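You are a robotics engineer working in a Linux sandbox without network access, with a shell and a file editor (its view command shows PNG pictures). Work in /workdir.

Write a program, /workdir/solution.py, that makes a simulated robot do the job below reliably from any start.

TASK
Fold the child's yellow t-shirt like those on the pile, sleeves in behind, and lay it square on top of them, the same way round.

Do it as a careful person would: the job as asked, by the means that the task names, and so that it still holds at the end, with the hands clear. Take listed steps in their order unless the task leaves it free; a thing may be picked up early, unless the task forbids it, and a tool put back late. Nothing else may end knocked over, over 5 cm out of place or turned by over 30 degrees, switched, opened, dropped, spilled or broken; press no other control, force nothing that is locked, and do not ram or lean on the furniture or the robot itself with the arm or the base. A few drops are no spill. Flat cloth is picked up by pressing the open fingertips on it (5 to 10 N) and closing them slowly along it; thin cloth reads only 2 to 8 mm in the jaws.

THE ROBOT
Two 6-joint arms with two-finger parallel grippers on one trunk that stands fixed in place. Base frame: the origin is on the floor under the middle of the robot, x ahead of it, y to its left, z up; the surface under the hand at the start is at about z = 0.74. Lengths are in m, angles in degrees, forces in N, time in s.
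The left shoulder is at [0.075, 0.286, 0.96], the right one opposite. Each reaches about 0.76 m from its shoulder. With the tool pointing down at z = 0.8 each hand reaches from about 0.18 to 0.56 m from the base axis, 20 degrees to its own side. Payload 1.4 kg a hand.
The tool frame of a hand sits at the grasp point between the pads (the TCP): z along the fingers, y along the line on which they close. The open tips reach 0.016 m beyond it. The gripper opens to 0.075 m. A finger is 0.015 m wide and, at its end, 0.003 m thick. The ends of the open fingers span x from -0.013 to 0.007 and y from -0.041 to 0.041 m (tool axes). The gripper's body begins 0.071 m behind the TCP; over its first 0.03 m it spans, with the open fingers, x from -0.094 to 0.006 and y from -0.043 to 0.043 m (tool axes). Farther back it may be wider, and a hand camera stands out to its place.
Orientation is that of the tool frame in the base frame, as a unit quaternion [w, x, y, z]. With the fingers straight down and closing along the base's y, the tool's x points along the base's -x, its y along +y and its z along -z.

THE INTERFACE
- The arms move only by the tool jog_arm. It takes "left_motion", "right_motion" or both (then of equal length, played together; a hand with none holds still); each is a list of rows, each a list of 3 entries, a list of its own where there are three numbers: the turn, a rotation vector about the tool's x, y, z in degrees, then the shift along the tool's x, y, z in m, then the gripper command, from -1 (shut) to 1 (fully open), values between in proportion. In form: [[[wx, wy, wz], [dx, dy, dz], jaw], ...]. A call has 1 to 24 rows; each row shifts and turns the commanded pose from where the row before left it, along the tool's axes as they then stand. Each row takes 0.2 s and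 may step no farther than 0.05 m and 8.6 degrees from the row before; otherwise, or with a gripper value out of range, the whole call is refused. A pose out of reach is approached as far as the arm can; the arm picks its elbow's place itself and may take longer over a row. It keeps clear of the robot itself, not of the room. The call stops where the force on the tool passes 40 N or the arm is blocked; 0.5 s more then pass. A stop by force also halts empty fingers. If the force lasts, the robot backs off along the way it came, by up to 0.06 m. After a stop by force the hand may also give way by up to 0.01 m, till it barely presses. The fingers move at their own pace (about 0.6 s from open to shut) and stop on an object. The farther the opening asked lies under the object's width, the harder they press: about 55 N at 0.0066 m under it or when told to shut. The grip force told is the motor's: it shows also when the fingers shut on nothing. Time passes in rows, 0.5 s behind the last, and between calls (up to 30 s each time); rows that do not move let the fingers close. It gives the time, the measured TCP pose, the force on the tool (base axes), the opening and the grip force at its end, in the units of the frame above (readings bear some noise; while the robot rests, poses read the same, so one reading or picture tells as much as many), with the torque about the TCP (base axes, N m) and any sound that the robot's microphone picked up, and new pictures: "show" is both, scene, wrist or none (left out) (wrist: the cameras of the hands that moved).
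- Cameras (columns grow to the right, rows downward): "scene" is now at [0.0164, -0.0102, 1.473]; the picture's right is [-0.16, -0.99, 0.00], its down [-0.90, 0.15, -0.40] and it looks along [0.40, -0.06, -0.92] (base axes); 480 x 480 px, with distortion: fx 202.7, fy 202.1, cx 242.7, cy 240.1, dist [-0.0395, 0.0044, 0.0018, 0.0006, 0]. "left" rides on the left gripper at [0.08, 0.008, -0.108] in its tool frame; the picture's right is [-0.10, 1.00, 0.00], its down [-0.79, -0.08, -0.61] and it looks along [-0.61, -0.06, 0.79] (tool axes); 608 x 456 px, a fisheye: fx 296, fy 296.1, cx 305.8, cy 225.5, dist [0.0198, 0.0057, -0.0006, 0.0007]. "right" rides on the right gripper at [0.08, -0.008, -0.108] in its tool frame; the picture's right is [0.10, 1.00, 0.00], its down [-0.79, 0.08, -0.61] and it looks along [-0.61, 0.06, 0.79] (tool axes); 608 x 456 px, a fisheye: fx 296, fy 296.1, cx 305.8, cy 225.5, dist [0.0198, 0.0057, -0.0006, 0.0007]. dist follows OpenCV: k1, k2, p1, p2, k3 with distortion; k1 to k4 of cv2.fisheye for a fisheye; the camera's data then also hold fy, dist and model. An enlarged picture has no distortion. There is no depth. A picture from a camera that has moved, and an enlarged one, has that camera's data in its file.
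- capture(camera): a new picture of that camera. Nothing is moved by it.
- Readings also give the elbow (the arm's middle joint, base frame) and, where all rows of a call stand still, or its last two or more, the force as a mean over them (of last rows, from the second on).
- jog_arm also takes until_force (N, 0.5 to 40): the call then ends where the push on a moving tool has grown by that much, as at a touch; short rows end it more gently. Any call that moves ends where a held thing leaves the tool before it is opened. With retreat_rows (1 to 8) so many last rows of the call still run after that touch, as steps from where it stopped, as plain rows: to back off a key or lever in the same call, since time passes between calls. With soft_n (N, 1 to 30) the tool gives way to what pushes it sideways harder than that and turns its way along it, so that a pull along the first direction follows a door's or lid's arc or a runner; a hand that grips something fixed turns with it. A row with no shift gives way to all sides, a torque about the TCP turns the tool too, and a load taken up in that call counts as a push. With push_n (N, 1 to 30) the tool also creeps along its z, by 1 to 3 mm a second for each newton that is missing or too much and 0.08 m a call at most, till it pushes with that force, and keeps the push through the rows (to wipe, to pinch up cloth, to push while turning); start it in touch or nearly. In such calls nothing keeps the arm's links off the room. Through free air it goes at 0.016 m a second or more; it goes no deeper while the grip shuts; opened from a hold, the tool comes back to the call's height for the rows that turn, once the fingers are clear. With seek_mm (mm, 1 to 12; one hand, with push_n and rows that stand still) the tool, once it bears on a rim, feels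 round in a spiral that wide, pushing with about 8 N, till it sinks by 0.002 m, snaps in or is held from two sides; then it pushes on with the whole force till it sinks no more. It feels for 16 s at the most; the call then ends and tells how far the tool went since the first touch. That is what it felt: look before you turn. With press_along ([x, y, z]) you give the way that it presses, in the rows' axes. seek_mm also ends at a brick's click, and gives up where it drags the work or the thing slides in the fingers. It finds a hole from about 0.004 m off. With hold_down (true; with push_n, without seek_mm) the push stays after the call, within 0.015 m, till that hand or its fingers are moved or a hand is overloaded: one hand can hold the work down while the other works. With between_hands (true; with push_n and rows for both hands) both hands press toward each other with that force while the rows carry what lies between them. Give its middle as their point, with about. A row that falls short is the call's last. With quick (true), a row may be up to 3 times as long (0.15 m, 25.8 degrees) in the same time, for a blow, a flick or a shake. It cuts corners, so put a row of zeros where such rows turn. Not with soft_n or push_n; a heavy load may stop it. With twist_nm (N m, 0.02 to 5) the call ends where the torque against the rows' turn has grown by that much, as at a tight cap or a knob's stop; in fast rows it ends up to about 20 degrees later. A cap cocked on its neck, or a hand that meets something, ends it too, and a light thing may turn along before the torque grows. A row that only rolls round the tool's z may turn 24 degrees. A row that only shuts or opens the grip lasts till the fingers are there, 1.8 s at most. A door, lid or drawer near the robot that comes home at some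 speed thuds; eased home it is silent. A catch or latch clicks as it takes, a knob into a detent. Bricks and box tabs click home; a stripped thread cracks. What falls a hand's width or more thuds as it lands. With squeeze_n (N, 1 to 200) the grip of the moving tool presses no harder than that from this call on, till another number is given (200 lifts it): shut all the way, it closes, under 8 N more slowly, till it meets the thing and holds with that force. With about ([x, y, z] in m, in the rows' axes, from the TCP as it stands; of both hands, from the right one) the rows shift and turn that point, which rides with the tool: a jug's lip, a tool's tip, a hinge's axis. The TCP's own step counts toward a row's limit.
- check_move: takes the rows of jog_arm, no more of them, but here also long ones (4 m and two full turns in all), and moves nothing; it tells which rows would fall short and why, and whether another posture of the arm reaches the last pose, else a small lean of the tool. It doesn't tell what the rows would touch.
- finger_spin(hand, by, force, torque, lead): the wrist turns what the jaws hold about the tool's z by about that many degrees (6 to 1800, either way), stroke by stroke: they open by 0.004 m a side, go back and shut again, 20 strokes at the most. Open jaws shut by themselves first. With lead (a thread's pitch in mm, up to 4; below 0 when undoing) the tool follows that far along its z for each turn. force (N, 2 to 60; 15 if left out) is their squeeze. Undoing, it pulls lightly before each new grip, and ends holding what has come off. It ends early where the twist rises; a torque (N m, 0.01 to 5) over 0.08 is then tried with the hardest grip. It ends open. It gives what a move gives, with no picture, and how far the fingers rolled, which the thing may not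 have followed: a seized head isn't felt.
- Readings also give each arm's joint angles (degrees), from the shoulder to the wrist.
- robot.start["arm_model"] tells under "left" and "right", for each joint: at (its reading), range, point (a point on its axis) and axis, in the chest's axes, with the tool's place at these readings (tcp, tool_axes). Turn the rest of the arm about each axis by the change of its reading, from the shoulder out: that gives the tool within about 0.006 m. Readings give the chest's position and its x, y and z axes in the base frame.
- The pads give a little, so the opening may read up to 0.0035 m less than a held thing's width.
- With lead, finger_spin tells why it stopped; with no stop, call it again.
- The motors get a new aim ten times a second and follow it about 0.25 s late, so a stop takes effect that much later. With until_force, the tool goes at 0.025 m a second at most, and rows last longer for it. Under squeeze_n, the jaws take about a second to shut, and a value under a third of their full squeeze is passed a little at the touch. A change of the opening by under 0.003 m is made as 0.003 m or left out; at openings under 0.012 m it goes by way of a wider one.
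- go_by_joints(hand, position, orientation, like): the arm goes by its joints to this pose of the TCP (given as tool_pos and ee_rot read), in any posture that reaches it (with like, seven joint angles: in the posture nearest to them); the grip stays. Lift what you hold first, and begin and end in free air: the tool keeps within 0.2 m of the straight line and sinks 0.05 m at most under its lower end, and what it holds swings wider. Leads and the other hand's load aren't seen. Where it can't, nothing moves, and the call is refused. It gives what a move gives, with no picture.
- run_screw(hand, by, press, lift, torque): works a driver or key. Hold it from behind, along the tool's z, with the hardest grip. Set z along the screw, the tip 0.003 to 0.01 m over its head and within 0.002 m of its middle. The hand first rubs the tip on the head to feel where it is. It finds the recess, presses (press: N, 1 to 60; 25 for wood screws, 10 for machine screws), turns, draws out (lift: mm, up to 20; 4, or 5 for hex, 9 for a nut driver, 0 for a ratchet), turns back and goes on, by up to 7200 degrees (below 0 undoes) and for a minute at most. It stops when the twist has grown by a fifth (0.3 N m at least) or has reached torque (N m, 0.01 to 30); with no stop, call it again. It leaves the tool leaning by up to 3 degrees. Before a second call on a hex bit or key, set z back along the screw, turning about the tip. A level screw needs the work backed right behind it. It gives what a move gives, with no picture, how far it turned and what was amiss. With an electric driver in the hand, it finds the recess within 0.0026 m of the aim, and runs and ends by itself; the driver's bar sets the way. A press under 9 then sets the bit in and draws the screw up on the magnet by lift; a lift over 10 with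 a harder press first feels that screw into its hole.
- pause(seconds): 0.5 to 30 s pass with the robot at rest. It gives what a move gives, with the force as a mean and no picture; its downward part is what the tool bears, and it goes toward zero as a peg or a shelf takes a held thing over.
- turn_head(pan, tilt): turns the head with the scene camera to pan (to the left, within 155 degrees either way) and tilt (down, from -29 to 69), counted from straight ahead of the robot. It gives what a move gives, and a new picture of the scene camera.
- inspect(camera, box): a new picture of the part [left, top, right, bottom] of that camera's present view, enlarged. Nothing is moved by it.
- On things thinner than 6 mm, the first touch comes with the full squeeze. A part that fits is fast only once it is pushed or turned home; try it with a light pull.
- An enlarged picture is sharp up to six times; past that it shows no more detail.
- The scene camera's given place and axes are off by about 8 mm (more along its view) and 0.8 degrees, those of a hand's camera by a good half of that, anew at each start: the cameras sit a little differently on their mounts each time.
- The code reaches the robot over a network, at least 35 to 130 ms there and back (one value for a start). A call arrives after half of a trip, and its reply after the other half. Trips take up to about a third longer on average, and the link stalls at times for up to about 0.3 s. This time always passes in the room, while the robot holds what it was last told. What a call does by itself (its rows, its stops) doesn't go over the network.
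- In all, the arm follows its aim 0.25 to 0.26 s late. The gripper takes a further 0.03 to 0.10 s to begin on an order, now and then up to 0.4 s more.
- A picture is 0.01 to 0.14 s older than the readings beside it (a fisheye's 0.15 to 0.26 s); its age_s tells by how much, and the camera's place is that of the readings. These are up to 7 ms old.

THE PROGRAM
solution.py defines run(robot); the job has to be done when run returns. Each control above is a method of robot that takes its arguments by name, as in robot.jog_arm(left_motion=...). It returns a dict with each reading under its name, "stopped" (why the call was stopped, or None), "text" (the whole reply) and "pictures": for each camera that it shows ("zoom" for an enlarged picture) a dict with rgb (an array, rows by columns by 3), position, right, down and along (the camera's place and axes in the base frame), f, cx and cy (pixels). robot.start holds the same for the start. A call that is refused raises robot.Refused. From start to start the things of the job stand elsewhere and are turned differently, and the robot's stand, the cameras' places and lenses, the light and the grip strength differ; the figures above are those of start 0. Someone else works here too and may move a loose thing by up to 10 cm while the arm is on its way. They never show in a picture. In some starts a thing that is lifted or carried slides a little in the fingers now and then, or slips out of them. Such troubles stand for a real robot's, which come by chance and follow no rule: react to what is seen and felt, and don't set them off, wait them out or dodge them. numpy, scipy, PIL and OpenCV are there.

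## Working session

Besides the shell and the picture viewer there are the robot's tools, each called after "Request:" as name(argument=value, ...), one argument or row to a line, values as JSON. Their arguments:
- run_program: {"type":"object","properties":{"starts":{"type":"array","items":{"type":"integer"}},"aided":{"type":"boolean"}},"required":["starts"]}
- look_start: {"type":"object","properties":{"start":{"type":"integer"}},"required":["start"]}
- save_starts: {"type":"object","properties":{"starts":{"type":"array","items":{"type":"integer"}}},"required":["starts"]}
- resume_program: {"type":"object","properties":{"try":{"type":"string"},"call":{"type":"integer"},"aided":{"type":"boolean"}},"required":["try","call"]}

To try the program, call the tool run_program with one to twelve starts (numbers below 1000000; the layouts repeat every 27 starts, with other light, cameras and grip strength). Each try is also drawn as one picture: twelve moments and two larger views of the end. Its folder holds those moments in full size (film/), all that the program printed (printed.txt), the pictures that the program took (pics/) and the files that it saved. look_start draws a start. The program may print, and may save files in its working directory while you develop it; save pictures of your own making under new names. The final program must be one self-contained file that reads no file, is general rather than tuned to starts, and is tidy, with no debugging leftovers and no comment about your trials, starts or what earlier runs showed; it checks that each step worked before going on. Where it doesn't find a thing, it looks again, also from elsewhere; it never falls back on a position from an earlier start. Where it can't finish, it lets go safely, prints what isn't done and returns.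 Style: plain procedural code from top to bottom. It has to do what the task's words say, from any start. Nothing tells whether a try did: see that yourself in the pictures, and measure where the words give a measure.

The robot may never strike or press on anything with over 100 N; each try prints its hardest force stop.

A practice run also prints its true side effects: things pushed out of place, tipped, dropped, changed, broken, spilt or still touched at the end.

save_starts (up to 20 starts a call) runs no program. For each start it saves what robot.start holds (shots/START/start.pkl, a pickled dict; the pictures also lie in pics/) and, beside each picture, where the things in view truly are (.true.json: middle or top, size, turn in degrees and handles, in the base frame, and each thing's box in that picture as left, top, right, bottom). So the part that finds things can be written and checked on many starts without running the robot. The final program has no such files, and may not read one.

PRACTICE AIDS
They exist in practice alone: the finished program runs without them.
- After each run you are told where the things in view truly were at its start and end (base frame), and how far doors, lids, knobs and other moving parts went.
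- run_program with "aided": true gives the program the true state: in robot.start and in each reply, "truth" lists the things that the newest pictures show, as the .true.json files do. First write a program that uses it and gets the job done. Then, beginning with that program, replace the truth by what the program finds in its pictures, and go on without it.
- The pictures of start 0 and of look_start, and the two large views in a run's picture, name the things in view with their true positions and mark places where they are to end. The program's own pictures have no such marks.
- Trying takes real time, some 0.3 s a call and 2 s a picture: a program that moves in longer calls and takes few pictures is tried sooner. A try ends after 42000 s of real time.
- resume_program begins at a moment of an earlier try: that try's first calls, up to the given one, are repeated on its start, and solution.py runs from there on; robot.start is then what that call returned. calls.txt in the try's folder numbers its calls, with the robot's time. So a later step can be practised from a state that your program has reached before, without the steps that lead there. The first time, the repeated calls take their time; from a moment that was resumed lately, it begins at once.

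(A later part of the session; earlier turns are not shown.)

```bash
cd /workdir; ls dev; wc -l dev/*.py; sed -n 1,330p dev/main.py
```

```text
_probed.py
an3.py
an_perc.py
dry.py
dry2.py
dry3.py
e1.py
e10.py
e11.py
e2.py
e3.py
e4.py
e5.py
e6.py
e7.py
e8.py
e9.py
geo.py
ik.py
lib0.py
logs.py
main.py
main_025.py
mk.py
mont.py
p1.py
pile0.py
piles.py
pk.py
pr.py
probe.py
rest.py
seq.py
sl.py
strip.py
tilt.py
tv.py
var.py
wrap.py
x1.py
   404 dev/_probed.py
    14 dev/an3.py
    14 dev/an_perc.py
    33 dev/dry.py
    79 dev/dry2.py
    13 dev/dry3.py
    21 dev/e1.py
    95 dev/e10.py
   131 dev/e11.py
    32 dev/e2.py
    18 dev/e3.py
    17 dev/e4.py
     7 dev/e5.py
    16 dev/e6.py
    33 dev/e7.py
    72 dev/e8.py
    70 dev/e9.py
    55 dev/geo.py
    15 dev/ik.py
   172 dev/lib0.py
    10 dev/logs.py
   746 dev/main.py
   729 dev/main_025.py
     7 dev/mk.py
    11 dev/mont.py
    11 dev/p1.py
    27 dev/pile0.py
    14 dev/piles.py
    19 dev/pk.py
    10 dev/pr.py
    27 dev/probe.py
    71 dev/rest.py
    11 dev/seq.py
     7 dev/sl.py
    20 dev/strip.py
    28 dev/tilt.py
    13 dev/tv.py
     4 dev/var.py
    50 dev/wrap.py
    44 dev/x1.py
  3170 total
"""Fold the yellow t-shirt like those on the pile and lay it on top of them.

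1. The shirt is lifted along one side-fold line and laid down crosswise with a
   reversal, which puts both sleeves behind and leaves a strip, face up.
2. The pile stands beyond the left arm's reach, so it is slid in line with the
   strip, its collar end just below the strip's hem.
3. The strip is taken at its middle and drawn low over its own hem onto the
   pile, which halves it with the collar on top.
4. The pile is slid back to where it stood.

Headings are in degrees from the base's x; a garment's heading runs from its hem
to its collar. A place on the table is a pair (xy, heading).
"""
import cv2
import numpy as np
from scipy.ndimage import map_coordinates
from scipy.optimize import least_squares
from scipy.spatial.transform import Rotation

HANDS = ("left", "right")
SIDE = {"left": 1, "right": -1}
UP = np.array([0.0, 0.0, 1.0])
TIP = np.array([-0.003, 0.0, 0.016])  # middle of the fingertips, tool frame
EYE = np.array([0.08, 0.0, -0.108])   # the hand's camera, tool frame
BODY = np.array([[x, y, -0.071] for x in (-0.094, 0.006) for y in (-0.043, 0.043)])
FULL = 0.075                          # widest opening
TABLE = 0.742                         # height of cloth lying flat
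PILE_TOP = 0.782
PUSH_HEIGHT = 0.752                   # fingertips level with the pile's lowest shirt
LANE = 85.0                           # heading of the strip
BOTH_LAYERS = 0.0027                  # least opening with front and back in the jaws
EMPTY = 0.0008

# Half of the shirt's pattern: distance from the hem, distance from the middle.
PATTERN = np.array([[0, .1665], [.257, .1665], [.249, .203], [.343, .259], [.408, .150],
                    [.438, .068], [.452, .054], [.440, .035], [.436, 0]])

# Grid on which pictures are laid out as seen from above.
CELL = 0.002
CORNER = np.array([0.05, -0.86])
GRID = np.stack(np.mgrid[:480, :860], -1) * CELL + CORNER

now = {}  # the latest readings, and the opening last asked of each hand
T = dict(vn=0.100, vf=0.106, uf=0.395, more=0.010, back=0.205, hrev=0.19, gap=0.04, inside=0.008, w=0.05,
         h=0.11, bias=0.0, short=0.014, hend=0.028, prof=None, between=True, level=1.0, push=8, tilt=25,
         lean=45, force=8, still=9, split=False, touch=True)


class Unfinished(Exception):
    """A step of the job could not be done."""


# ---------------------------------------------------------------- geometry

def axes(heading):
    """Unit vectors along a heading and to the left of it."""
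    c, s = np.cos(np.radians(heading)), np.sin(np.radians(heading))
    return np.array([c, s]), np.array([-s, c])


def bearing(vector):
    return np.degrees(np.arctan2(vector[1], vector[0]))


def wrap(angle, period=360):
    return (angle + period / 2) % period - period / 2


def at(xy, z):
    return np.array([xy[0], xy[1], z])


def tipped(tilt, toward):
    """Rotation that leans downward fingers by tilt toward a heading."""
    return Rotation.from_rotvec(-np.radians(tilt) * at(axes(toward)[1], 0)).as_matrix()


def aim(yaw, tilt=0, toward=None):
    """Fingers down, closing across yaw, then leaned (toward yaw unless told)."""
    down = Rotation.from_euler("z", yaw, degrees=True).as_matrix() @ np.diag([-1.0, 1.0, -1.0])
    return tipped(tilt, yaw if toward is None else toward) @ down


def shoulder(hand):
    return np.array([0.06, 0.3 * SIDE[hand], 0.96])


def in_reach(hand, position, turn):
    """Whether the arm gets there with room left in every joint, clear of table and stand."""
    eye = position + turn @ EYE
    if eye[2] < (0.876 if eye[0] < 0.203 else TABLE + 0.032) or position[2] + (BODY @ turn[2]).min() < TABLE + 0.016:
        return False
    upper, fore, cuff = 0.264, 0.252, 0.074
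    wrist = position + turn @ [-0.044, 0, -0.166] - shoulder(hand)
    out, across = (at(a, 0) for a in axes(bearing(wrist)))
    fingers = turn[:, 2]
    pitch = np.arctan2(fingers @ out, -fingers[2])
    r, z = wrist @ out - 0.02 - cuff * np.sin(pitch), wrist[2] + cuff * np.cos(pitch)
    span = np.hypot(r, z)
    if not 0.15 < span < 0.503:
        return False
    lift = np.arctan2(r, z) - np.arccos((upper**2 + span**2 - fore**2) / (2 * upper * span))
    elbow = np.pi + 0.24 - np.arccos((upper**2 + fore**2 - span**2) / (2 * upper * fore))
    unrolled = -np.cos(pitch) * out - np.sin(pitch) * UP
    roll = np.arctan2(turn[:, 0] @ np.cross(fingers, unrolled), turn[:, 0] @ unrolled)
    joints = np.abs([lift, elbow, np.pi - pitch - lift - elbow, np.arcsin(fingers @ across), roll])
    return bool(np.all(np.degrees(joints) < [112, 171, 84, 84, 114]))


def reaching(hand, position, turn, opening, toward=None):
    """The pose, its fingers leaned as little as the arm needs to get there, and as nearly
    toward a heading as that allows."""
    outward = bearing(position - shoulder(hand))
    aside = 0 if toward is None else wrap(toward - outward)
    for share, most in ((1, 30), (0.7, 30), (0.4, 30), (0, 75)):
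        for tilt in sorted(range(-20, most), key=abs):
            leaned = tipped(tilt, outward + share * aside) @ turn
            if in_reach(hand, position, leaned):
                return position, leaned, opening
    raise Unfinished(f"the {hand} arm can't reach {np.round(position, 2)}")


def pinching(hand, spots, yaw, tilt):
    """The first of the spots that the hand reaches with both fingertips level, as (xy, yaw, tilt),
    its fingers as nearly as asked. Leaned farther, the camera would touch the table."""
    options = [(swing, lean) for swing in range(-30, 71, 5) for lean in range(-15, 44, 2)]
    options.sort(key=lambda option: 0.7 * abs(option[0]) + abs(option[1] - tilt))
    for xy in spots:
        for swing, lean in options:
            turn = aim(yaw + swing, lean)
            if in_reach(hand, at(xy, TABLE) - turn @ TIP, turn):
                return xy, yaw + swing, lean
    raise Unfinished(f"the {hand} arm can't reach the cloth at {np.round(spots[0], 2)}")


def tips_at(hand, point, turn, opening, toward=None):
    """Like reaching, with the middle of the fingertips at the point."""
    turn = reaching(hand, point - turn @ TIP, turn, opening, toward)[1]
    return point - turn @ TIP, turn, opening


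# ---------------------------------------------------------------- moving

def pose(hand):
    w, x, y, z = now[hand + "_ee_rot"]
    return np.array(now[hand + "_tool_pos"]), Rotation.from_quat([x, y, z, w]).as_matrix()


def jog(robot, rows, **options):
    """Play rows for one or both hands. False if they were stopped or fell short."""
    count = len(next(iter(rows.values())))
    for first in range(0, count, 24):
        part = {hand + "_motion": rows[hand][first:first + 24] for hand in rows}
        now.update(robot.jog_arm(**part, **options))
        for hand in rows:
            now[hand + "_asked"] = (part[hand + "_motion"][-1][2] + 1) * FULL / 2
        if now["stopped"] or "out of reach" in now["text"]:
            return False
    return True


def row(opening, turn=(0, 0, 0), shift=(0, 0, 0)):
    return [[float(a) for a in turn], [float(a) for a in shift], float(2 * opening / FULL - 1)]


def fingertips(hand):
    position, turn = pose(hand)
    return position + turn @ TIP


def rows_through(keys, step, start=None):
    """Rows that go straight from key to key, each {hand: (position, turn, opening)}."""
    last = {hand: start[hand][:2] if start else pose(hand) for hand in keys[0]}
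    rows = {hand: [] for hand in keys[0]}
    for key in keys:
        turns = {hand: Rotation.from_matrix(last[hand][1].T @ key[hand][1]) for hand in rows}
        count = 1 + int(max(max(np.linalg.norm(key[hand][0] - last[hand][0]) / step,
                                np.degrees(turns[hand].magnitude()) / 8) for hand in rows))
        for hand in rows:
            position, turn = last[hand]
            bit = turns[hand].as_rotvec() / count
            for _ in range(count):
                rows[hand].append(row(key[hand][2], np.degrees(bit), turn.T @ (key[hand][0] - position) / count))
                turn = turn @ Rotation.from_rotvec(bit).as_matrix()
            last[hand] = key[hand][:2]
    return rows


def try_move(robot, *keys, step=0.045, **options):
    """Go through the keys, and on to the next one where a row falls short. True if it arrived."""
    for _ in range(4):
        ran = jog(robot, rows_through(keys, step), **options)
        if now["stopped"]:
            return False
        gaps = [max(np.linalg.norm(pose(hand)[0] - key[hand][0]) for hand in key) for key in keys]
        if ran or gaps[-1] < 0.02:
            return gaps[-1] < 0.05
        keys = keys[min(int(np.argmin(gaps)) + 1, len(keys) - 1):]
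    return False


def move(robot, *keys, **options):
    if not try_move(robot, *keys, **options):
        raise Unfinished(f"a move ended short ({now['stopped'] or 'no way there'})")


def set_jaws(robot, hands, opening):
    jog(robot, {hand: [row(opening)] * 2 for hand in hands})


def stand_aside(robot):
    """Raise both hands and park them out of the scene camera's view of the table."""
    raised, parked = {}, {}
    for hand in HANDS:
        side, opening = SIDE[hand], now[hand + "_asked"]
        parked[hand] = np.array([0.15, 0.60 * side, 1.0]), aim(70 * side), opening
        position = pose(hand)[0]
        if np.linalg.norm(position - parked[hand][0]) > 0.15:
            xy = np.clip(position[:2] + [0, 0.1 * side], [0.3, -0.58], [0.45, 0.58])
            raised[hand] = reaching(hand, at(xy, 0.95), aim(bearing(xy - shoulder(hand)[:2])), opening)
        else:
            raised[hand] = parked[hand]
    move(robot, raised, parked, step=0.049)


# ---------------------------------------------------------------- seeing

def lens(camera):
    matrix = [[camera["f"], 0, camera["cx"]], [0, camera.get("fy", camera["f"]), camera["cy"]], [0, 0, 1]]
    basis = np.array([camera["right"], camera["down"], camera["along"]])
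    return np.array(matrix, float), np.array(camera.get("dist", np.zeros(5)), float), basis


def pixels_of(camera, points):
    """Where points lie in a scene picture, its slight distortion aside."""
    matrix, _, basis = lens(camera)
    seen = (points - camera["position"]) @ basis.T @ matrix.T
    return seen[..., :2] / np.maximum(seen[..., 2:], 1e-6)


def rays_of(camera, pixels):
    matrix, dist, basis = lens(camera)
    undistort = cv2.fisheye.undistortPoints if camera.get("model") == "fisheye" else cv2.undistortPoints
    flat = undistort(pixels.astype(float).reshape(-1, 1, 2), matrix, dist).reshape(-1, 2)
    rays = np.c_[flat, np.ones(len(flat))] @ basis
    return rays / np.linalg.norm(rays, axis=1, keepdims=True)


def meet(origin, rays, z):
    """Where rays meet the level z."""
    return origin[:2] + rays[:, :2] * ((z - origin[2]) / np.minimum(rays[:, 2:], -1e-3))


def colours(camera):
    """Masks of the picture, by hues taken against that of the red table top."""
    level = np.log(cv2.GaussianBlur(camera["rgb"], (0, 0), 0.8) + 4.0)
    green, blue = level[..., 1] - level[..., 0], level[..., 2] - level[..., 1]
    lit = level.max(-1) > np.log(35)
    table = lit & (green > -1.0) & (green < -0.48) & (blue > -0.36)
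    if table.sum() > 2000:
        green, blue = green - np.median(green[table]), blue - np.median(blue[table])
    else:
        green, blue = green + 0.66, blue + 0.2
    return {"yellow": lit & (green > 0.27) & (green < 0.75) & (blue < -0.39),
            "teal": lit & (green > 0.78) & (blue > -0.05),
            "red": lit & (green < 0.2) & (blue > -0.25)}


def from_above(camera, mask, z):
    """The mask laid on the grid, as if all it shows were at the level z."""
    pixels = pixels_of(camera, np.dstack([GRID, np.full(GRID.shape[:2], z)])).astype(np.float32)
    return cv2.remap(mask.astype(np.float32), pixels, None, cv2.INTER_LINEAR) > 0.5


def largest(mask, hull=False):
    """The largest patch of a mask, without thin strays and with its holes filled."""
    solid = cv2.morphologyEx(mask.astype(np.uint8), cv2.MORPH_OPEN, np.ones((3, 3)))
    outlines = cv2.findContours(solid, cv2.RETR_EXTERNAL, cv2.CHAIN_APPROX_NONE)[0]
    patch = np.zeros_like(solid)
    if outlines:
        outline = max(outlines, key=cv2.contourArea)
        cv2.drawContours(patch, [cv2.convexHull(outline) if hull else outline], 0, 1, -1)
    return patch > 0


def distances(mask):
    """Distance of each grid cell from the mask's edge, below zero inside."""
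    inside, outside = (cv2.distanceTransform(m.astype(np.uint8), cv2.DIST_L2, 0) for m in (mask, ~mask))
    return np.where(mask, 0.5 - inside, outside - 0.5) * CELL


def distance_at(field, xy):
    return map_coordinates(field, ((xy - CORNER) / CELL).T, order=1, mode="nearest")


def shirt_edge_rays(camera):
    """Rays through the places where yellow borders on red."""
    masks = colours(camera)
    yellow = cv2.morphologyEx(masks["yellow"].astype(np.uint8), cv2.MORPH_OPEN, np.ones((5, 5)))
    rim = (yellow > cv2.erode(yellow, np.ones((3, 3)))) & (cv2.dilate(masks["red"].astype(np.uint8), np.ones((7, 7))) > 0)
    pixels = np.argwhere(rim)[:, ::-1]
    if len(pixels) < 100:
        return np.zeros((0, 3))
    rays = rays_of(camera, pixels[::1 + len(pixels) // 700])
    return rays[rays[:, 2] < -0.25]


def pattern_mask(hem, heading):
    outline = hem + np.vstack([PATTERN, PATTERN[-2::-1] * [1, -1]]) @ np.array(axes(heading))
    cells = np.round((outline - CORNER)[:, ::-1] / CELL * 16).astype(np.int32)
    return cv2.fillPoly(np.zeros(GRID.shape[:2], np.uint8), [cells], 1, shift=4) > 0


def find_shirt(camera):
    """The open shirt, by fitting its pattern to the outline in the picture."""
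    masks = colours(camera)
    patch = largest(from_above(camera, masks["yellow"], TABLE))
    if patch.sum() * CELL**2 < 0.1:
        return None
    points = meet(np.array(camera["position"]), shirt_edge_rays(camera), TABLE)
    points = points[np.abs(distance_at(distances(patch), points)) < 0.008]
    anchor = np.array([0.3, 0.0])
    field = distances(pattern_mask(anchor, 0))

    def misfit(place):
        return distance_at(field, anchor + (points - place[:2]) @ np.array(axes(place[2])).T)

    fits = [least_squares(misfit, [*(GRID[patch].mean(0) - PATTERN[:, 0].max() / 2 * axes(heading)[0]), heading],
                          loss="soft_l1", f_scale=0.003, x_scale=[0.01, 0.01, 2]) for heading in range(-60, 61, 30)]
    best = min(fits, key=lambda fit: fit.cost)
```

```bash
cd /workdir; sed -n 330,746p dev/main.py
```

```text
    best = min(fits, key=lambda fit: fit.cost)
    if np.percentile(np.abs(best.fun), 80) > 0.012:
        return None
    hem, heading = best.x[:2], best.x[2]
    motif = patch & from_above(camera, masks["red"], TABLE)
    return {"hem": hem, "heading": heading, "edges": distances(pattern_mask(hem, heading) & ~motif), "top": TABLE}


def find_strip(camera):
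    """The shirt with its sides folded in: its middle line, ends and width."""
    masks, top = colours(camera), TABLE + 0.006
    patch = largest(from_above(camera, masks["yellow"], top))
    points = GRID[patch]
    if len(points) * CELL**2 < 0.05:
        return None
    middle = points.mean(0)
    heading = LANE + wrap(bearing(np.linalg.svd(points - middle, full_matrices=False)[2][0]) - LANE, 180)
    along, across = np.array(axes(heading)) @ (points - middle).T
    stations = np.linspace(along.min() + 0.03, along.max() - 0.06, 9)
    sides = np.array([np.percentile(across[np.abs(along - s) < 0.01], [1, 99]) for s in stations])
    slope, offset = np.polyfit(stations, sides.mean(1), 1)
    middle, heading = middle + offset * axes(heading)[1], heading + np.degrees(slope)
    along = (points - middle) @ axes(heading)[0]
    hem, length = middle + np.percentile(along, 1) * axes(heading)[0], np.ptp(np.percentile(along, [1, 99.9]))
    motif = patch & from_above(camera, masks["red"], top)
    return {"hem": hem, "heading": heading, "length": length, "widths": np.ptp(sides, axis=1),
            "points": points, "edges": distances(patch & ~motif), "top": top}


def footprint(camera, mask, top):
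    """Place and size of a folded shirt. The red motif lies at its folded end."""
    mask = mask & largest(colours(camera)["red"], hull=True)
    cloth = from_above(camera, mask, top)
    patch = largest(cloth, hull=True) & largest(from_above(camera, mask, top - 0.014), hull=True)
    points = GRID[patch]
    if not 0.03 < len(points) * CELL**2 < 0.075:
        return None
    angle = cv2.minAreaRect((points * 1000).astype(np.float32))[2]
    to_collar = bearing(GRID[patch & cloth].mean(0) - points.mean(0))
    heading = wrap(to_collar + wrap(angle - to_collar, 90))
    frame = np.array(axes(heading))
    low, high = np.percentile(points @ frame.T, [0.5, 99.5], axis=0)
    length, width = high - low + 0.021  # the rounded edges lie outside the flat top
    return {"middle": (low + high) / 2 @ frame, "heading": heading, "length": length, "width": width}


def find_pile(camera):
    return footprint(camera, colours(camera)["teal"], PILE_TOP)


def find_loaded_pile(camera):
    masks = colours(camera)
    cloth = cv2.morphologyEx((masks["teal"] | masks["yellow"]).astype(np.uint8), cv2.MORPH_CLOSE, np.ones((7, 7)))
    return footprint(camera, cloth > 0, PILE_TOP + 0.008)


def look(robot, middle=(0.45, -0.1), radius=0.72):
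    """An enlarged scene picture of a stretch of the table."""
    corners = [at(np.add(middle, (dx, dy)), TABLE) for dx in (-0.3, 0.3) for dy in (-radius, radius)]
    pixels = pixels_of(now["scene"], np.array(corners))
    half = min(np.ptp(pixels, axis=0).max() / 2, 239)
    centre = np.clip((pixels.min(0) + pixels.max(0)) / 2, half, 479 - half)
    box = [int(a) for a in (*(centre - half), *(centre + half))]
    return robot.inspect(camera="scene", box=box)["pictures"]["zoom"]


def turn_head(robot, pan, tilt):
    now.update(robot.turn_head(pan=pan, tilt=tilt))
    now["scene"] = now["pictures"]["scene"]


def search(robot, finder, name, *near):
    """Look where the thing should be, then over the whole table from three sides."""
    found = finder(look(robot, *near))
    if found is None:
        for pan, tilt in ((-25, 52), (25, 52), (0, 60)):
            turn_head(robot, pan, tilt)
            found = finder(look(robot)) or found
    if found is None:
        raise Unfinished(f"the {name} can't be made out")
    return found


def hand_error(robot, hand, garment):
    """How far the hand truly lies from its reading (shift, turn), judged by the garment's
    edges in its own camera. None if they aren't where the scene camera saw them."""
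    camera = robot.capture(camera=hand)["pictures"][hand]
    tool, origin, rays = pose(hand)[0], np.array(camera["position"]), shirt_edge_rays(camera)

    def misfit(error, rays):
        turn = Rotation.from_rotvec(error[3:])
        eye, turned = tool + error[:3] + turn.apply(origin - tool), turn.apply(rays)
        gaps = [distance_at(garment["edges"], meet(eye, turned, z)) for z in (TABLE, garment["top"])]
        return np.minimum(*gaps) * np.abs(rays[:, 2])**1.5 * 1000

    error, usual = np.zeros(6), np.array([0.012, 0.012, 0.006, 0.05, 0.05, 0.05])
    for gate, scale in ((30, 4), (10, 1.5), (4, 1)):
        near = rays[np.abs(misfit(error, rays)) < gate] if len(rays) else rays
        if len(near) < 80:
            return None
        error = least_squares(lambda e: np.r_[misfit(e, near), np.tile(e / usual, len(near) // 12)], error,
                              loss="soft_l1", f_scale=scale, x_scale=usual).x
    now["fit"] = hand, error, len(near) / len(rays), np.median(np.abs(misfit(error, near)))
    if len(near) < 0.5 * len(rays) or np.linalg.norm(error[:3]) > 0.045 or np.linalg.norm(error[3:]) > 0.2:
        return None
    return error[:2], Rotation.from_rotvec(error[3:]).as_matrix()


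# ---------------------------------------------------------------- cloth

def pinch(robot, grips, opening, rolls):
    """Press the open fingertips on the cloth and close them, till both its layers are held.
    rolls are the sideways leans that bring each hand's fingertips truly level."""
    for attempt in range(4):
        high, low = {}, {}
        for hand, (xy, yaw, tilt) in grips.items():
            level = tipped(np.clip(rolls[hand], -7, 7), yaw + 90) @ aim(yaw, tilt)
            high[hand], low[hand] = ((at(xy, TABLE + above) - level @ TIP, level, opening) for above in (0.03, 0.009))
        if attempt:
            move(robot, high)
        move(robot, high, low, step=0.03)
        before = {hand: pose(hand) for hand in grips}
        down = -np.mean([turn[2] for _, turn in before.values()], axis=0)
        rows = [row(w) for w in [opening] * 5 + list(np.linspace(opening, 0, 4))]
        if not jog(robot, dict.fromkeys(grips, rows), push_n=T['push'] + min(attempt, 2), press_along=down.tolist()):
            set_jaws(robot, grips, 0)
        least = BOTH_LAYERS if attempt < 3 else EMPTY
        grips = {hand: grips[hand] for hand in grips if not least <= now[hand + "_grip_width"] < 0.015}
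        if not grips:
            return
        for hand in grips:  # a hand is drawn toward the finger that bears harder: raise that one
            rolls[hand] += np.clip((pose(hand)[0] - before[hand][0]) @ before[hand][1][:, 1] * 400, -4, 4)
        set_jaws(robot, grips, opening)
        opening = min(opening + 0.008, FULL)
    raise Unfinished("the fingers get no hold of the cloth")


def take(robot, garment, wanted, opening, likely=None):
    """Take hold as wanted, {hand: (spots, yaw, tilt)}. Gives {hand: (true xy, yaw, the hand's
    shift from its reading)}, or None if the garment isn't where it was seen and no shift is likely."""
    halfway, above = {}, {}
    for hand in wanted:
        xy, yaw, tilt = pinching(hand, *wanted[hand])
        outward = xy - shoulder(hand)[:2]
        halfway[hand] = reaching(hand, at(xy - 0.4 * outward + [0.1, 0], 0.95), aim(bearing(outward)), opening)
        above[hand] = tips_at(hand, at(xy, TABLE + 0.08), aim(yaw, tilt), opening)
    move(robot, halfway, above, step=0.049)
    now.update(robot.pause(seconds=0.5))
    grips, rolls, held = {}, {}, {}
    for hand, (spots, yaw, tilt) in wanted.items():
        shift, skew = hand_error(robot, hand, garment) or (likely, np.eye(3))
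        if shift is None:
            return None
        xy, yaw, _ = grips[hand] = pinching(hand, [xy - shift for xy in spots], yaw, tilt)
        rolls[hand] = -T['level'] * np.degrees(np.arcsin(skew[2, :2] @ axes(yaw)[1]))
        held[hand] = xy + shift, yaw, shift
    pinch(robot, grips, opening, rolls)
    return held


def carry_cloth(robot, *keys, step, **options):
    move(robot, *keys, step=step, **options)
    if min(now[hand + "_grip_width"] for hand in HANDS) < EMPTY:
        raise Unfinished("the shirt slipped out of the fingers")


def take_fold_line(robot):
    """Take the open shirt at both ends of its left fold line. Gives the shirt and the holds."""
    for _ in range(3):
        shirt = search(robot, find_shirt, "open yellow shirt")
        heading, (along, across) = shirt["heading"], axes(shirt["heading"])
        near = [shirt["hem"] + (0.035 + 0.005 * i) * along + T['vn'] * across for i in range(4)]
        far = [shirt["hem"] + (T['uf'] - 0.01 * i) * along + T['vf'] * across for i in range(7)]
        held = take(robot, shirt, {"right": (near, heading, 0)}, 0.05)
        if held:
            # The right wrist leans out of the left arm's way.
            position = pose("right")[0] + at(0.015 * along - 0.015 * across, 0.04)
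            move(robot, {"right": reaching("right", position, aim(held["right"][1], 30, 90), 0)}, step=0.03)
            return shirt, held | take(robot, shirt, {"left": (far, heading, 33)}, 0.05, likely=held["right"][2])
        stand_aside(robot)
    raise Unfinished("the shirt isn't where it was seen")


def fold_sleeves(robot):
    """Lift the shirt by its left fold line and lay it crosswise as a strip, sleeves behind."""
    shirt, held = take_fold_line(robot)
    span = np.linalg.norm(held["left"][0] - held["right"][0]) + 0.004
    swing = {hand: held[hand][1] - shirt["heading"] for hand in HANDS}
    lane, lane_left = axes(LANE)
    end = np.array([max(0.375, shirt["hem"][0] + 0.075), 0.035]) + 0.035 * lane + 0.095 * lane_left

    def hold(xy, heading, height, tilt=20, extra=0.0, opening=0.0):
        along, across = axes(heading)
        return {"right": reaching("right", at(xy, TABLE + height), aim(heading + swing["right"]), opening),
                "left": reaching("left", at(xy + span * along - extra * across, TABLE + height + extra),
                                 aim(heading + swing["left"], tilt), opening)}

    def over_lane(out, height, extra=0.0, opening=0.0):
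        return hold(end - out * lane_left, LANE, height, extra=extra, opening=opening)

    top, turning, out, extra = 0.37, T['hrev'], T['back'], T['more']
    heading = shirt["heading"] + 17
    start = held["left"][0] - (span + 0.03) * axes(heading)[0]
    carry_cloth(robot, hold(start, heading, 0.10, 33), hold(np.array([0.25, start[1] / 2 - 0.04]), 25, 0.2, 33),
                hold(np.array([0.26, -0.08]), 35, 0.31, 33), hold(np.array([0.27, -0.09]), 50, 0.36, 30),
                hold(np.array([0.30, -0.04]), 70, top, 25), over_lane(0, top, extra / 2), step=0.035)
    # Going out lays down the lower sleeve; coming back covers it and turns the other one under.
    carry_cloth(robot, *[over_lane(out * s, top + (turning - top) * s, extra) for s in (1 / 3, 2 / 3, 1)], step=0.033)
    carry_cloth(robot, *[over_lane(out + (0.02 - out) * s, turning + (0.035 - turning) * s, extra * (1 - s))
                         for s in (1 / 3, 2 / 3, 1)], over_lane(0, 0.028), step=0.03)
    set_jaws(robot, HANDS, 0.03)
    move(robot, over_lane(-0.02, 0.045, opening=0.03), over_lane(-0.025, 0.12, opening=0.03))
    stand_aside(robot)


def look_at_strip(robot):
    return search(robot, find_strip, "shirt with its sleeves folded in", (0.4, 0.2), 0.36)


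def fold_onto_pile(robot, pile):
    """Take the strip by both edges at its middle and draw it over its hem onto the pile."""
    for _ in range(3):
        strip = look_at_strip(robot)
        heading, (along, across) = strip["heading"], axes(strip["heading"])
        middle = strip["hem"] + (strip["length"] / 2 + T['bias']) * along
        band = strip["points"][np.abs((strip["points"] - middle) @ along) < 0.012] - middle
        low, high = np.percentile(band @ across, [1, 99])
        grips = {"left": middle + (low + T['inside']) * across, "right": middle + (high - T['inside']) * across}
        yaws = {"left": heading - 180, "right": heading}
        held = take(robot, strip, {hand: ([grips[hand]], yaws[hand], T['tilt']) for hand in HANDS}, T['w'])
        if held:
            break
        stand_aside(robot)
    else:
        raise Unfinished("the strip isn't where it was seen")

    tips = {hand: (pose(hand)[0] + pose(hand)[1] @ TIP)[:2] + held[hand][2] for hand in HANDS}
    half = abs((tips["right"] - tips["left"]) @ across) / 2 + 0.004
    start = (tips["left"] + tips["right"]) / 2
    end = pile["middle"] - (pile["length"] / 2 - T['short']) * axes(pile["heading"])[0]
    way = np.linalg.norm(end - start)

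    def hold(gone, height, apart=0.0, opening=0.0):
        share = gone / way
        towards = heading + (pile["heading"] - heading) * share
        key = {}
        for hand in HANDS:
            xy = start + (end - start) * share - SIDE[hand] * (half + apart) * axes(towards)[1]
            yaw = held[hand][1] + towards - heading
            key[hand] = tips_at(hand, at(xy - held[hand][2], TABLE + height), aim(yaw, T['tilt']), opening, yaw)
        return key

    h = T['h']; down = PILE_TOP - TABLE + T['hend'] - 0.012
    prof = T['prof'] or [(h * 0.6, h * 0.8), (h * 1.1, h), (0.26, h), (-0.10, h), (-0.03, max(0.08, h * 0.7))]
    keys = [hold(s if s > 0 else way + s, z - 0.012) for s, z in prof]
    carry_cloth(robot, *keys[:3], step=0.025, show="wrist")
    carry_cloth(robot, *keys[3:], hold(way, down), step=0.025, show="wrist")
    set_jaws(robot, HANDS, 0.03)
    move(robot, hold(way, down + 0.012, 0.015, 0.03), hold(way, down + 0.08, 0.025, 0.03))
    stand_aside(robot)


# ---------------------------------------------------------------- the pile

def route(middle, heading, way, wanted, arrived):
    """Places that the pile passes when pushed on its side (way: 1 to its left, -1 to its
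    right) while it is steered gently toward the heading wanted."""
    places = [(middle, heading)]
    while not arrived(middle, heading) and len(places) < 45:
        heading += np.clip(wanted(middle) - heading, -2.3, 2.3)
        middle = middle + 0.01 * way * axes(heading)[1]
        places.append((middle, heading))
    return places


def route_in(middle, heading):
    """From a place on the right to where both hands reach the pile."""
    return route(middle, heading, 1, lambda xy: np.clip((xy[0] - 0.41) * 200, -20, 25), lambda xy, _: xy[1] > -0.255)


def route_to(middle, heading, goal, goal_heading):
    """The side to push on, and a curve that arrives at a place."""
    way = np.sign((goal - middle) @ axes(heading)[1])
    beyond = goal + 0.03 * way * axes(goal_heading)[1]

    def wanted(xy):
        straight = goal_heading + wrap(bearing(beyond - xy) - 90 * way - goal_heading)
        return straight + np.clip(1.5 * (straight - goal_heading), -25, 25) * min(np.linalg.norm(goal - xy) / 0.1, 1)

    return way, route(middle, heading, way, wanted, lambda xy, towards: way * (goal - xy) @ axes(towards)[1] < 0.005)


def push_pile(robot, size, way, places):
    """Slide the pile along places with the flat side of the right hand's fingers."""
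    def behind(place, gap, above=0.0):
        middle, heading = place
        point = at(middle - way * (size["width"] / 2 + 0.008 + gap) * axes(heading)[1], PUSH_HEIGHT + above)
        position, turn, _ = tips_at("right", point, aim(heading - 90 * way, -10), 0, heading)
        # The fingers spread only as far as both tips stay on the lowest shirt.
        return {"right": (position, turn, min(FULL, 0.008 / max(abs(turn[2, 1]), 0.01)))}

    first = behind(places[0], 0.04, 0.10)
    xy = np.clip(first["right"][0][:2], [0.3, -0.55], [0.42, 0])
    move(robot, {"right": reaching("right", at(xy, 0.94), aim(-20 - 30 * way), FULL)}, first)
    if try_move(robot, behind(places[0], 0.04, 0.02), behind(places[0], 0.025, 0.012), until_force=12):
        move(robot, behind(places[0], 0, 0.002))
        for i in range(0, len(places) - 1, 8):
            part = places[i:i + 9]
            try_move(robot, *[behind(place, 0) for place in part[2:-1:2] + part[-1:]], step=0.025)
        move(robot, behind(places[-1], 0.03, 0.008), behind(places[-1], 0.035, 0.11))
    else:
        move(robot, first)
    stand_aside(robot)


def touch_table(robot, hand):
    """Let the fingertips down till they bear lightly. Gives the height that they then read."""
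    jog(robot, {hand: [row(now[hand + "_asked"])] * 7}, push_n=1, press_along=(-pose(hand)[1][2]).tolist())
    return fingertips(hand)[2]


def carry_pile(robot, size, pile, goal, goal_heading):
    """Slide and turn the pile between the shut fingertips of both hands."""
    middle, heading = pile["middle"], pile["heading"]
    by_ends = heading + goal_heading > 100
    half = size["length" if by_ends else "width"] / 2
    nearer = 0 if by_ends else np.clip(max(middle[0], goal[0]) - 0.44, 0, 0.05)
    table = dict.fromkeys(HANDS, 0.746)

    def clamp(share, gap, above):
        yaw = heading + (goal_heading - heading) * share - 90 * by_ends
        along, across = axes(yaw)
        centre = middle + (goal - middle) * share - nearer * along
        return {hand: tips_at(hand, at(centre + SIDE[hand] * (half + gap) * across, table[hand] + above),
                              aim(yaw, T['lean'], yaw - 90 * SIDE[hand]), 0, yaw) for hand in HANDS}

    first = clamp(0, 0.05, 0.11)
    move(robot, {hand: reaching(hand, np.array([0.33, 0.25 * SIDE[hand] + middle[1] * 0.7, 0.95]), aim(0), 0)
                 for hand in HANDS}, first, step=0.049)
    move(robot, clamp(0, 0.04, 0.05), clamp(0, 0.035, 0.012), step=0.03)
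    if T['touch']:
        table = {hand: touch_table(robot, hand) for hand in HANDS}
    move(robot, clamp(0, 0.01, 0.006))
    count = 1 + int(max(abs(goal_heading - heading) / 7, np.linalg.norm(goal - middle) / 0.02))
    rows = rows_through([clamp((i + 1) / count, 0, 0.006) for i in range(count)], 0.03, clamp(0, 0, 0.006))
    if T['split']:
        jog(robot, dict.fromkeys(HANDS, [row(0)] * T['still']), push_n=T['force'], between_hands=True)
    jog(robot, {hand: [row(0)] * (3 if T['split'] else T['still']) + rows[hand] + [row(0)] * 2 for hand in HANDS}, push_n=T['force'], between_hands=True)
    if T['split']:
        now.update(robot.pause(seconds=1))
    move(robot, clamp(1, 0.03, 0.009))
    move(robot, clamp(1, 0.04, 0.03), clamp(1, 0.045, 0.11))
    stand_aside(robot)


def off_by(pile, goal, goal_heading):
    """The pile's distance from a place, along and across it, and in heading."""
    return np.abs([*(np.array(axes(goal_heading)) @ (pile["middle"] - goal)), wrap(pile["heading"] - goal_heading)])


def bring_pile(robot, home, goal, goal_heading):
    """Bring the pile into the strip's line. Gives where it then lies."""
    pile = home
    for _ in range(8):
        middle, heading = pile["middle"], pile["heading"]
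        if np.all(off_by(pile, goal, goal_heading) < [0.02, 0.008, 4]):
            return pile
        if middle[1] < -0.29:
            push_pile(robot, home, 1, route_in(middle, heading))
        elif middle[0] > 0.46 and heading < 40:
            carry_pile(robot, home, pile, np.array([0.42, middle[1] + 0.04]), heading)
        elif heading < 40:
            carry_pile(robot, home, pile, np.array([0.405, -0.15]), 54)
        else:
            carry_pile(robot, home, pile, goal, goal_heading + 0.1 * (goal_heading - heading))
        pile = search(robot, find_pile, "pile", (0.42, -0.22), 0.36)
    raise Unfinished("the pile doesn't come into line with the shirt")


def return_pile(robot, home, finder):
    """Slide the pile back to where it stood, the same way round."""
    # Pushing outward, the right wrist rolls only so far to the left.
    home_heading = min(home["heading"], bearing(home["middle"] + [0, 0.175] - shoulder("right")[:2]) + 21)
    handover, handover_heading = route_in(home["middle"], home_heading)[-1]
    for _ in range(8):
        pile = search(robot, finder, "pile", (0.42, -0.35), 0.45)
        middle, heading = pile["middle"], pile["heading"]
        off = off_by(pile, home["middle"], home["heading"])
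        if np.hypot(*off[:2]) < 0.025 and off[2] < 20:
            return
        if heading > 62:
            carry_pile(robot, home, pile, np.array([0.405, -0.15]), 44)
        elif middle[1] > -0.29 and np.any(off_by(pile, handover, handover_heading) > [0.02, 0.05, 10]):
            goal = handover if heading < 35 else np.minimum(handover, [0.43, 0])
            carry_pile(robot, home, pile, goal, handover_heading + 0.1 * (handover_heading - heading))
        elif off[1] > 0.015:
            push_pile(robot, home, *route_to(middle, heading, home["middle"], home_heading))
        elif np.hypot(*off[:2]) < 0.04 and off[2] < 25:
            return
        else:
            push_pile(robot, home, 1, route_in(middle, heading))
    raise Unfinished("the pile isn't back in its place")


# ---------------------------------------------------------------- the job

def run(robot):
    now.update(robot.start, left_asked=FULL, right_asked=FULL)
    turn_head(robot, 0, 60)
    stand_aside(robot)
    fold_sleeves(robot)
    strip = look_at_strip(robot)
    home = search(robot, find_pile, "pile", (0.42, -0.45), 0.36)
    goal = strip["hem"] - (T['gap'] + home["length"] / 2) * axes(strip["heading"])[0]
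    pile = bring_pile(robot, home, goal, strip["heading"])
    fold_onto_pile(robot, pile)
    return_pile(robot, home, find_loaded_pile)
```

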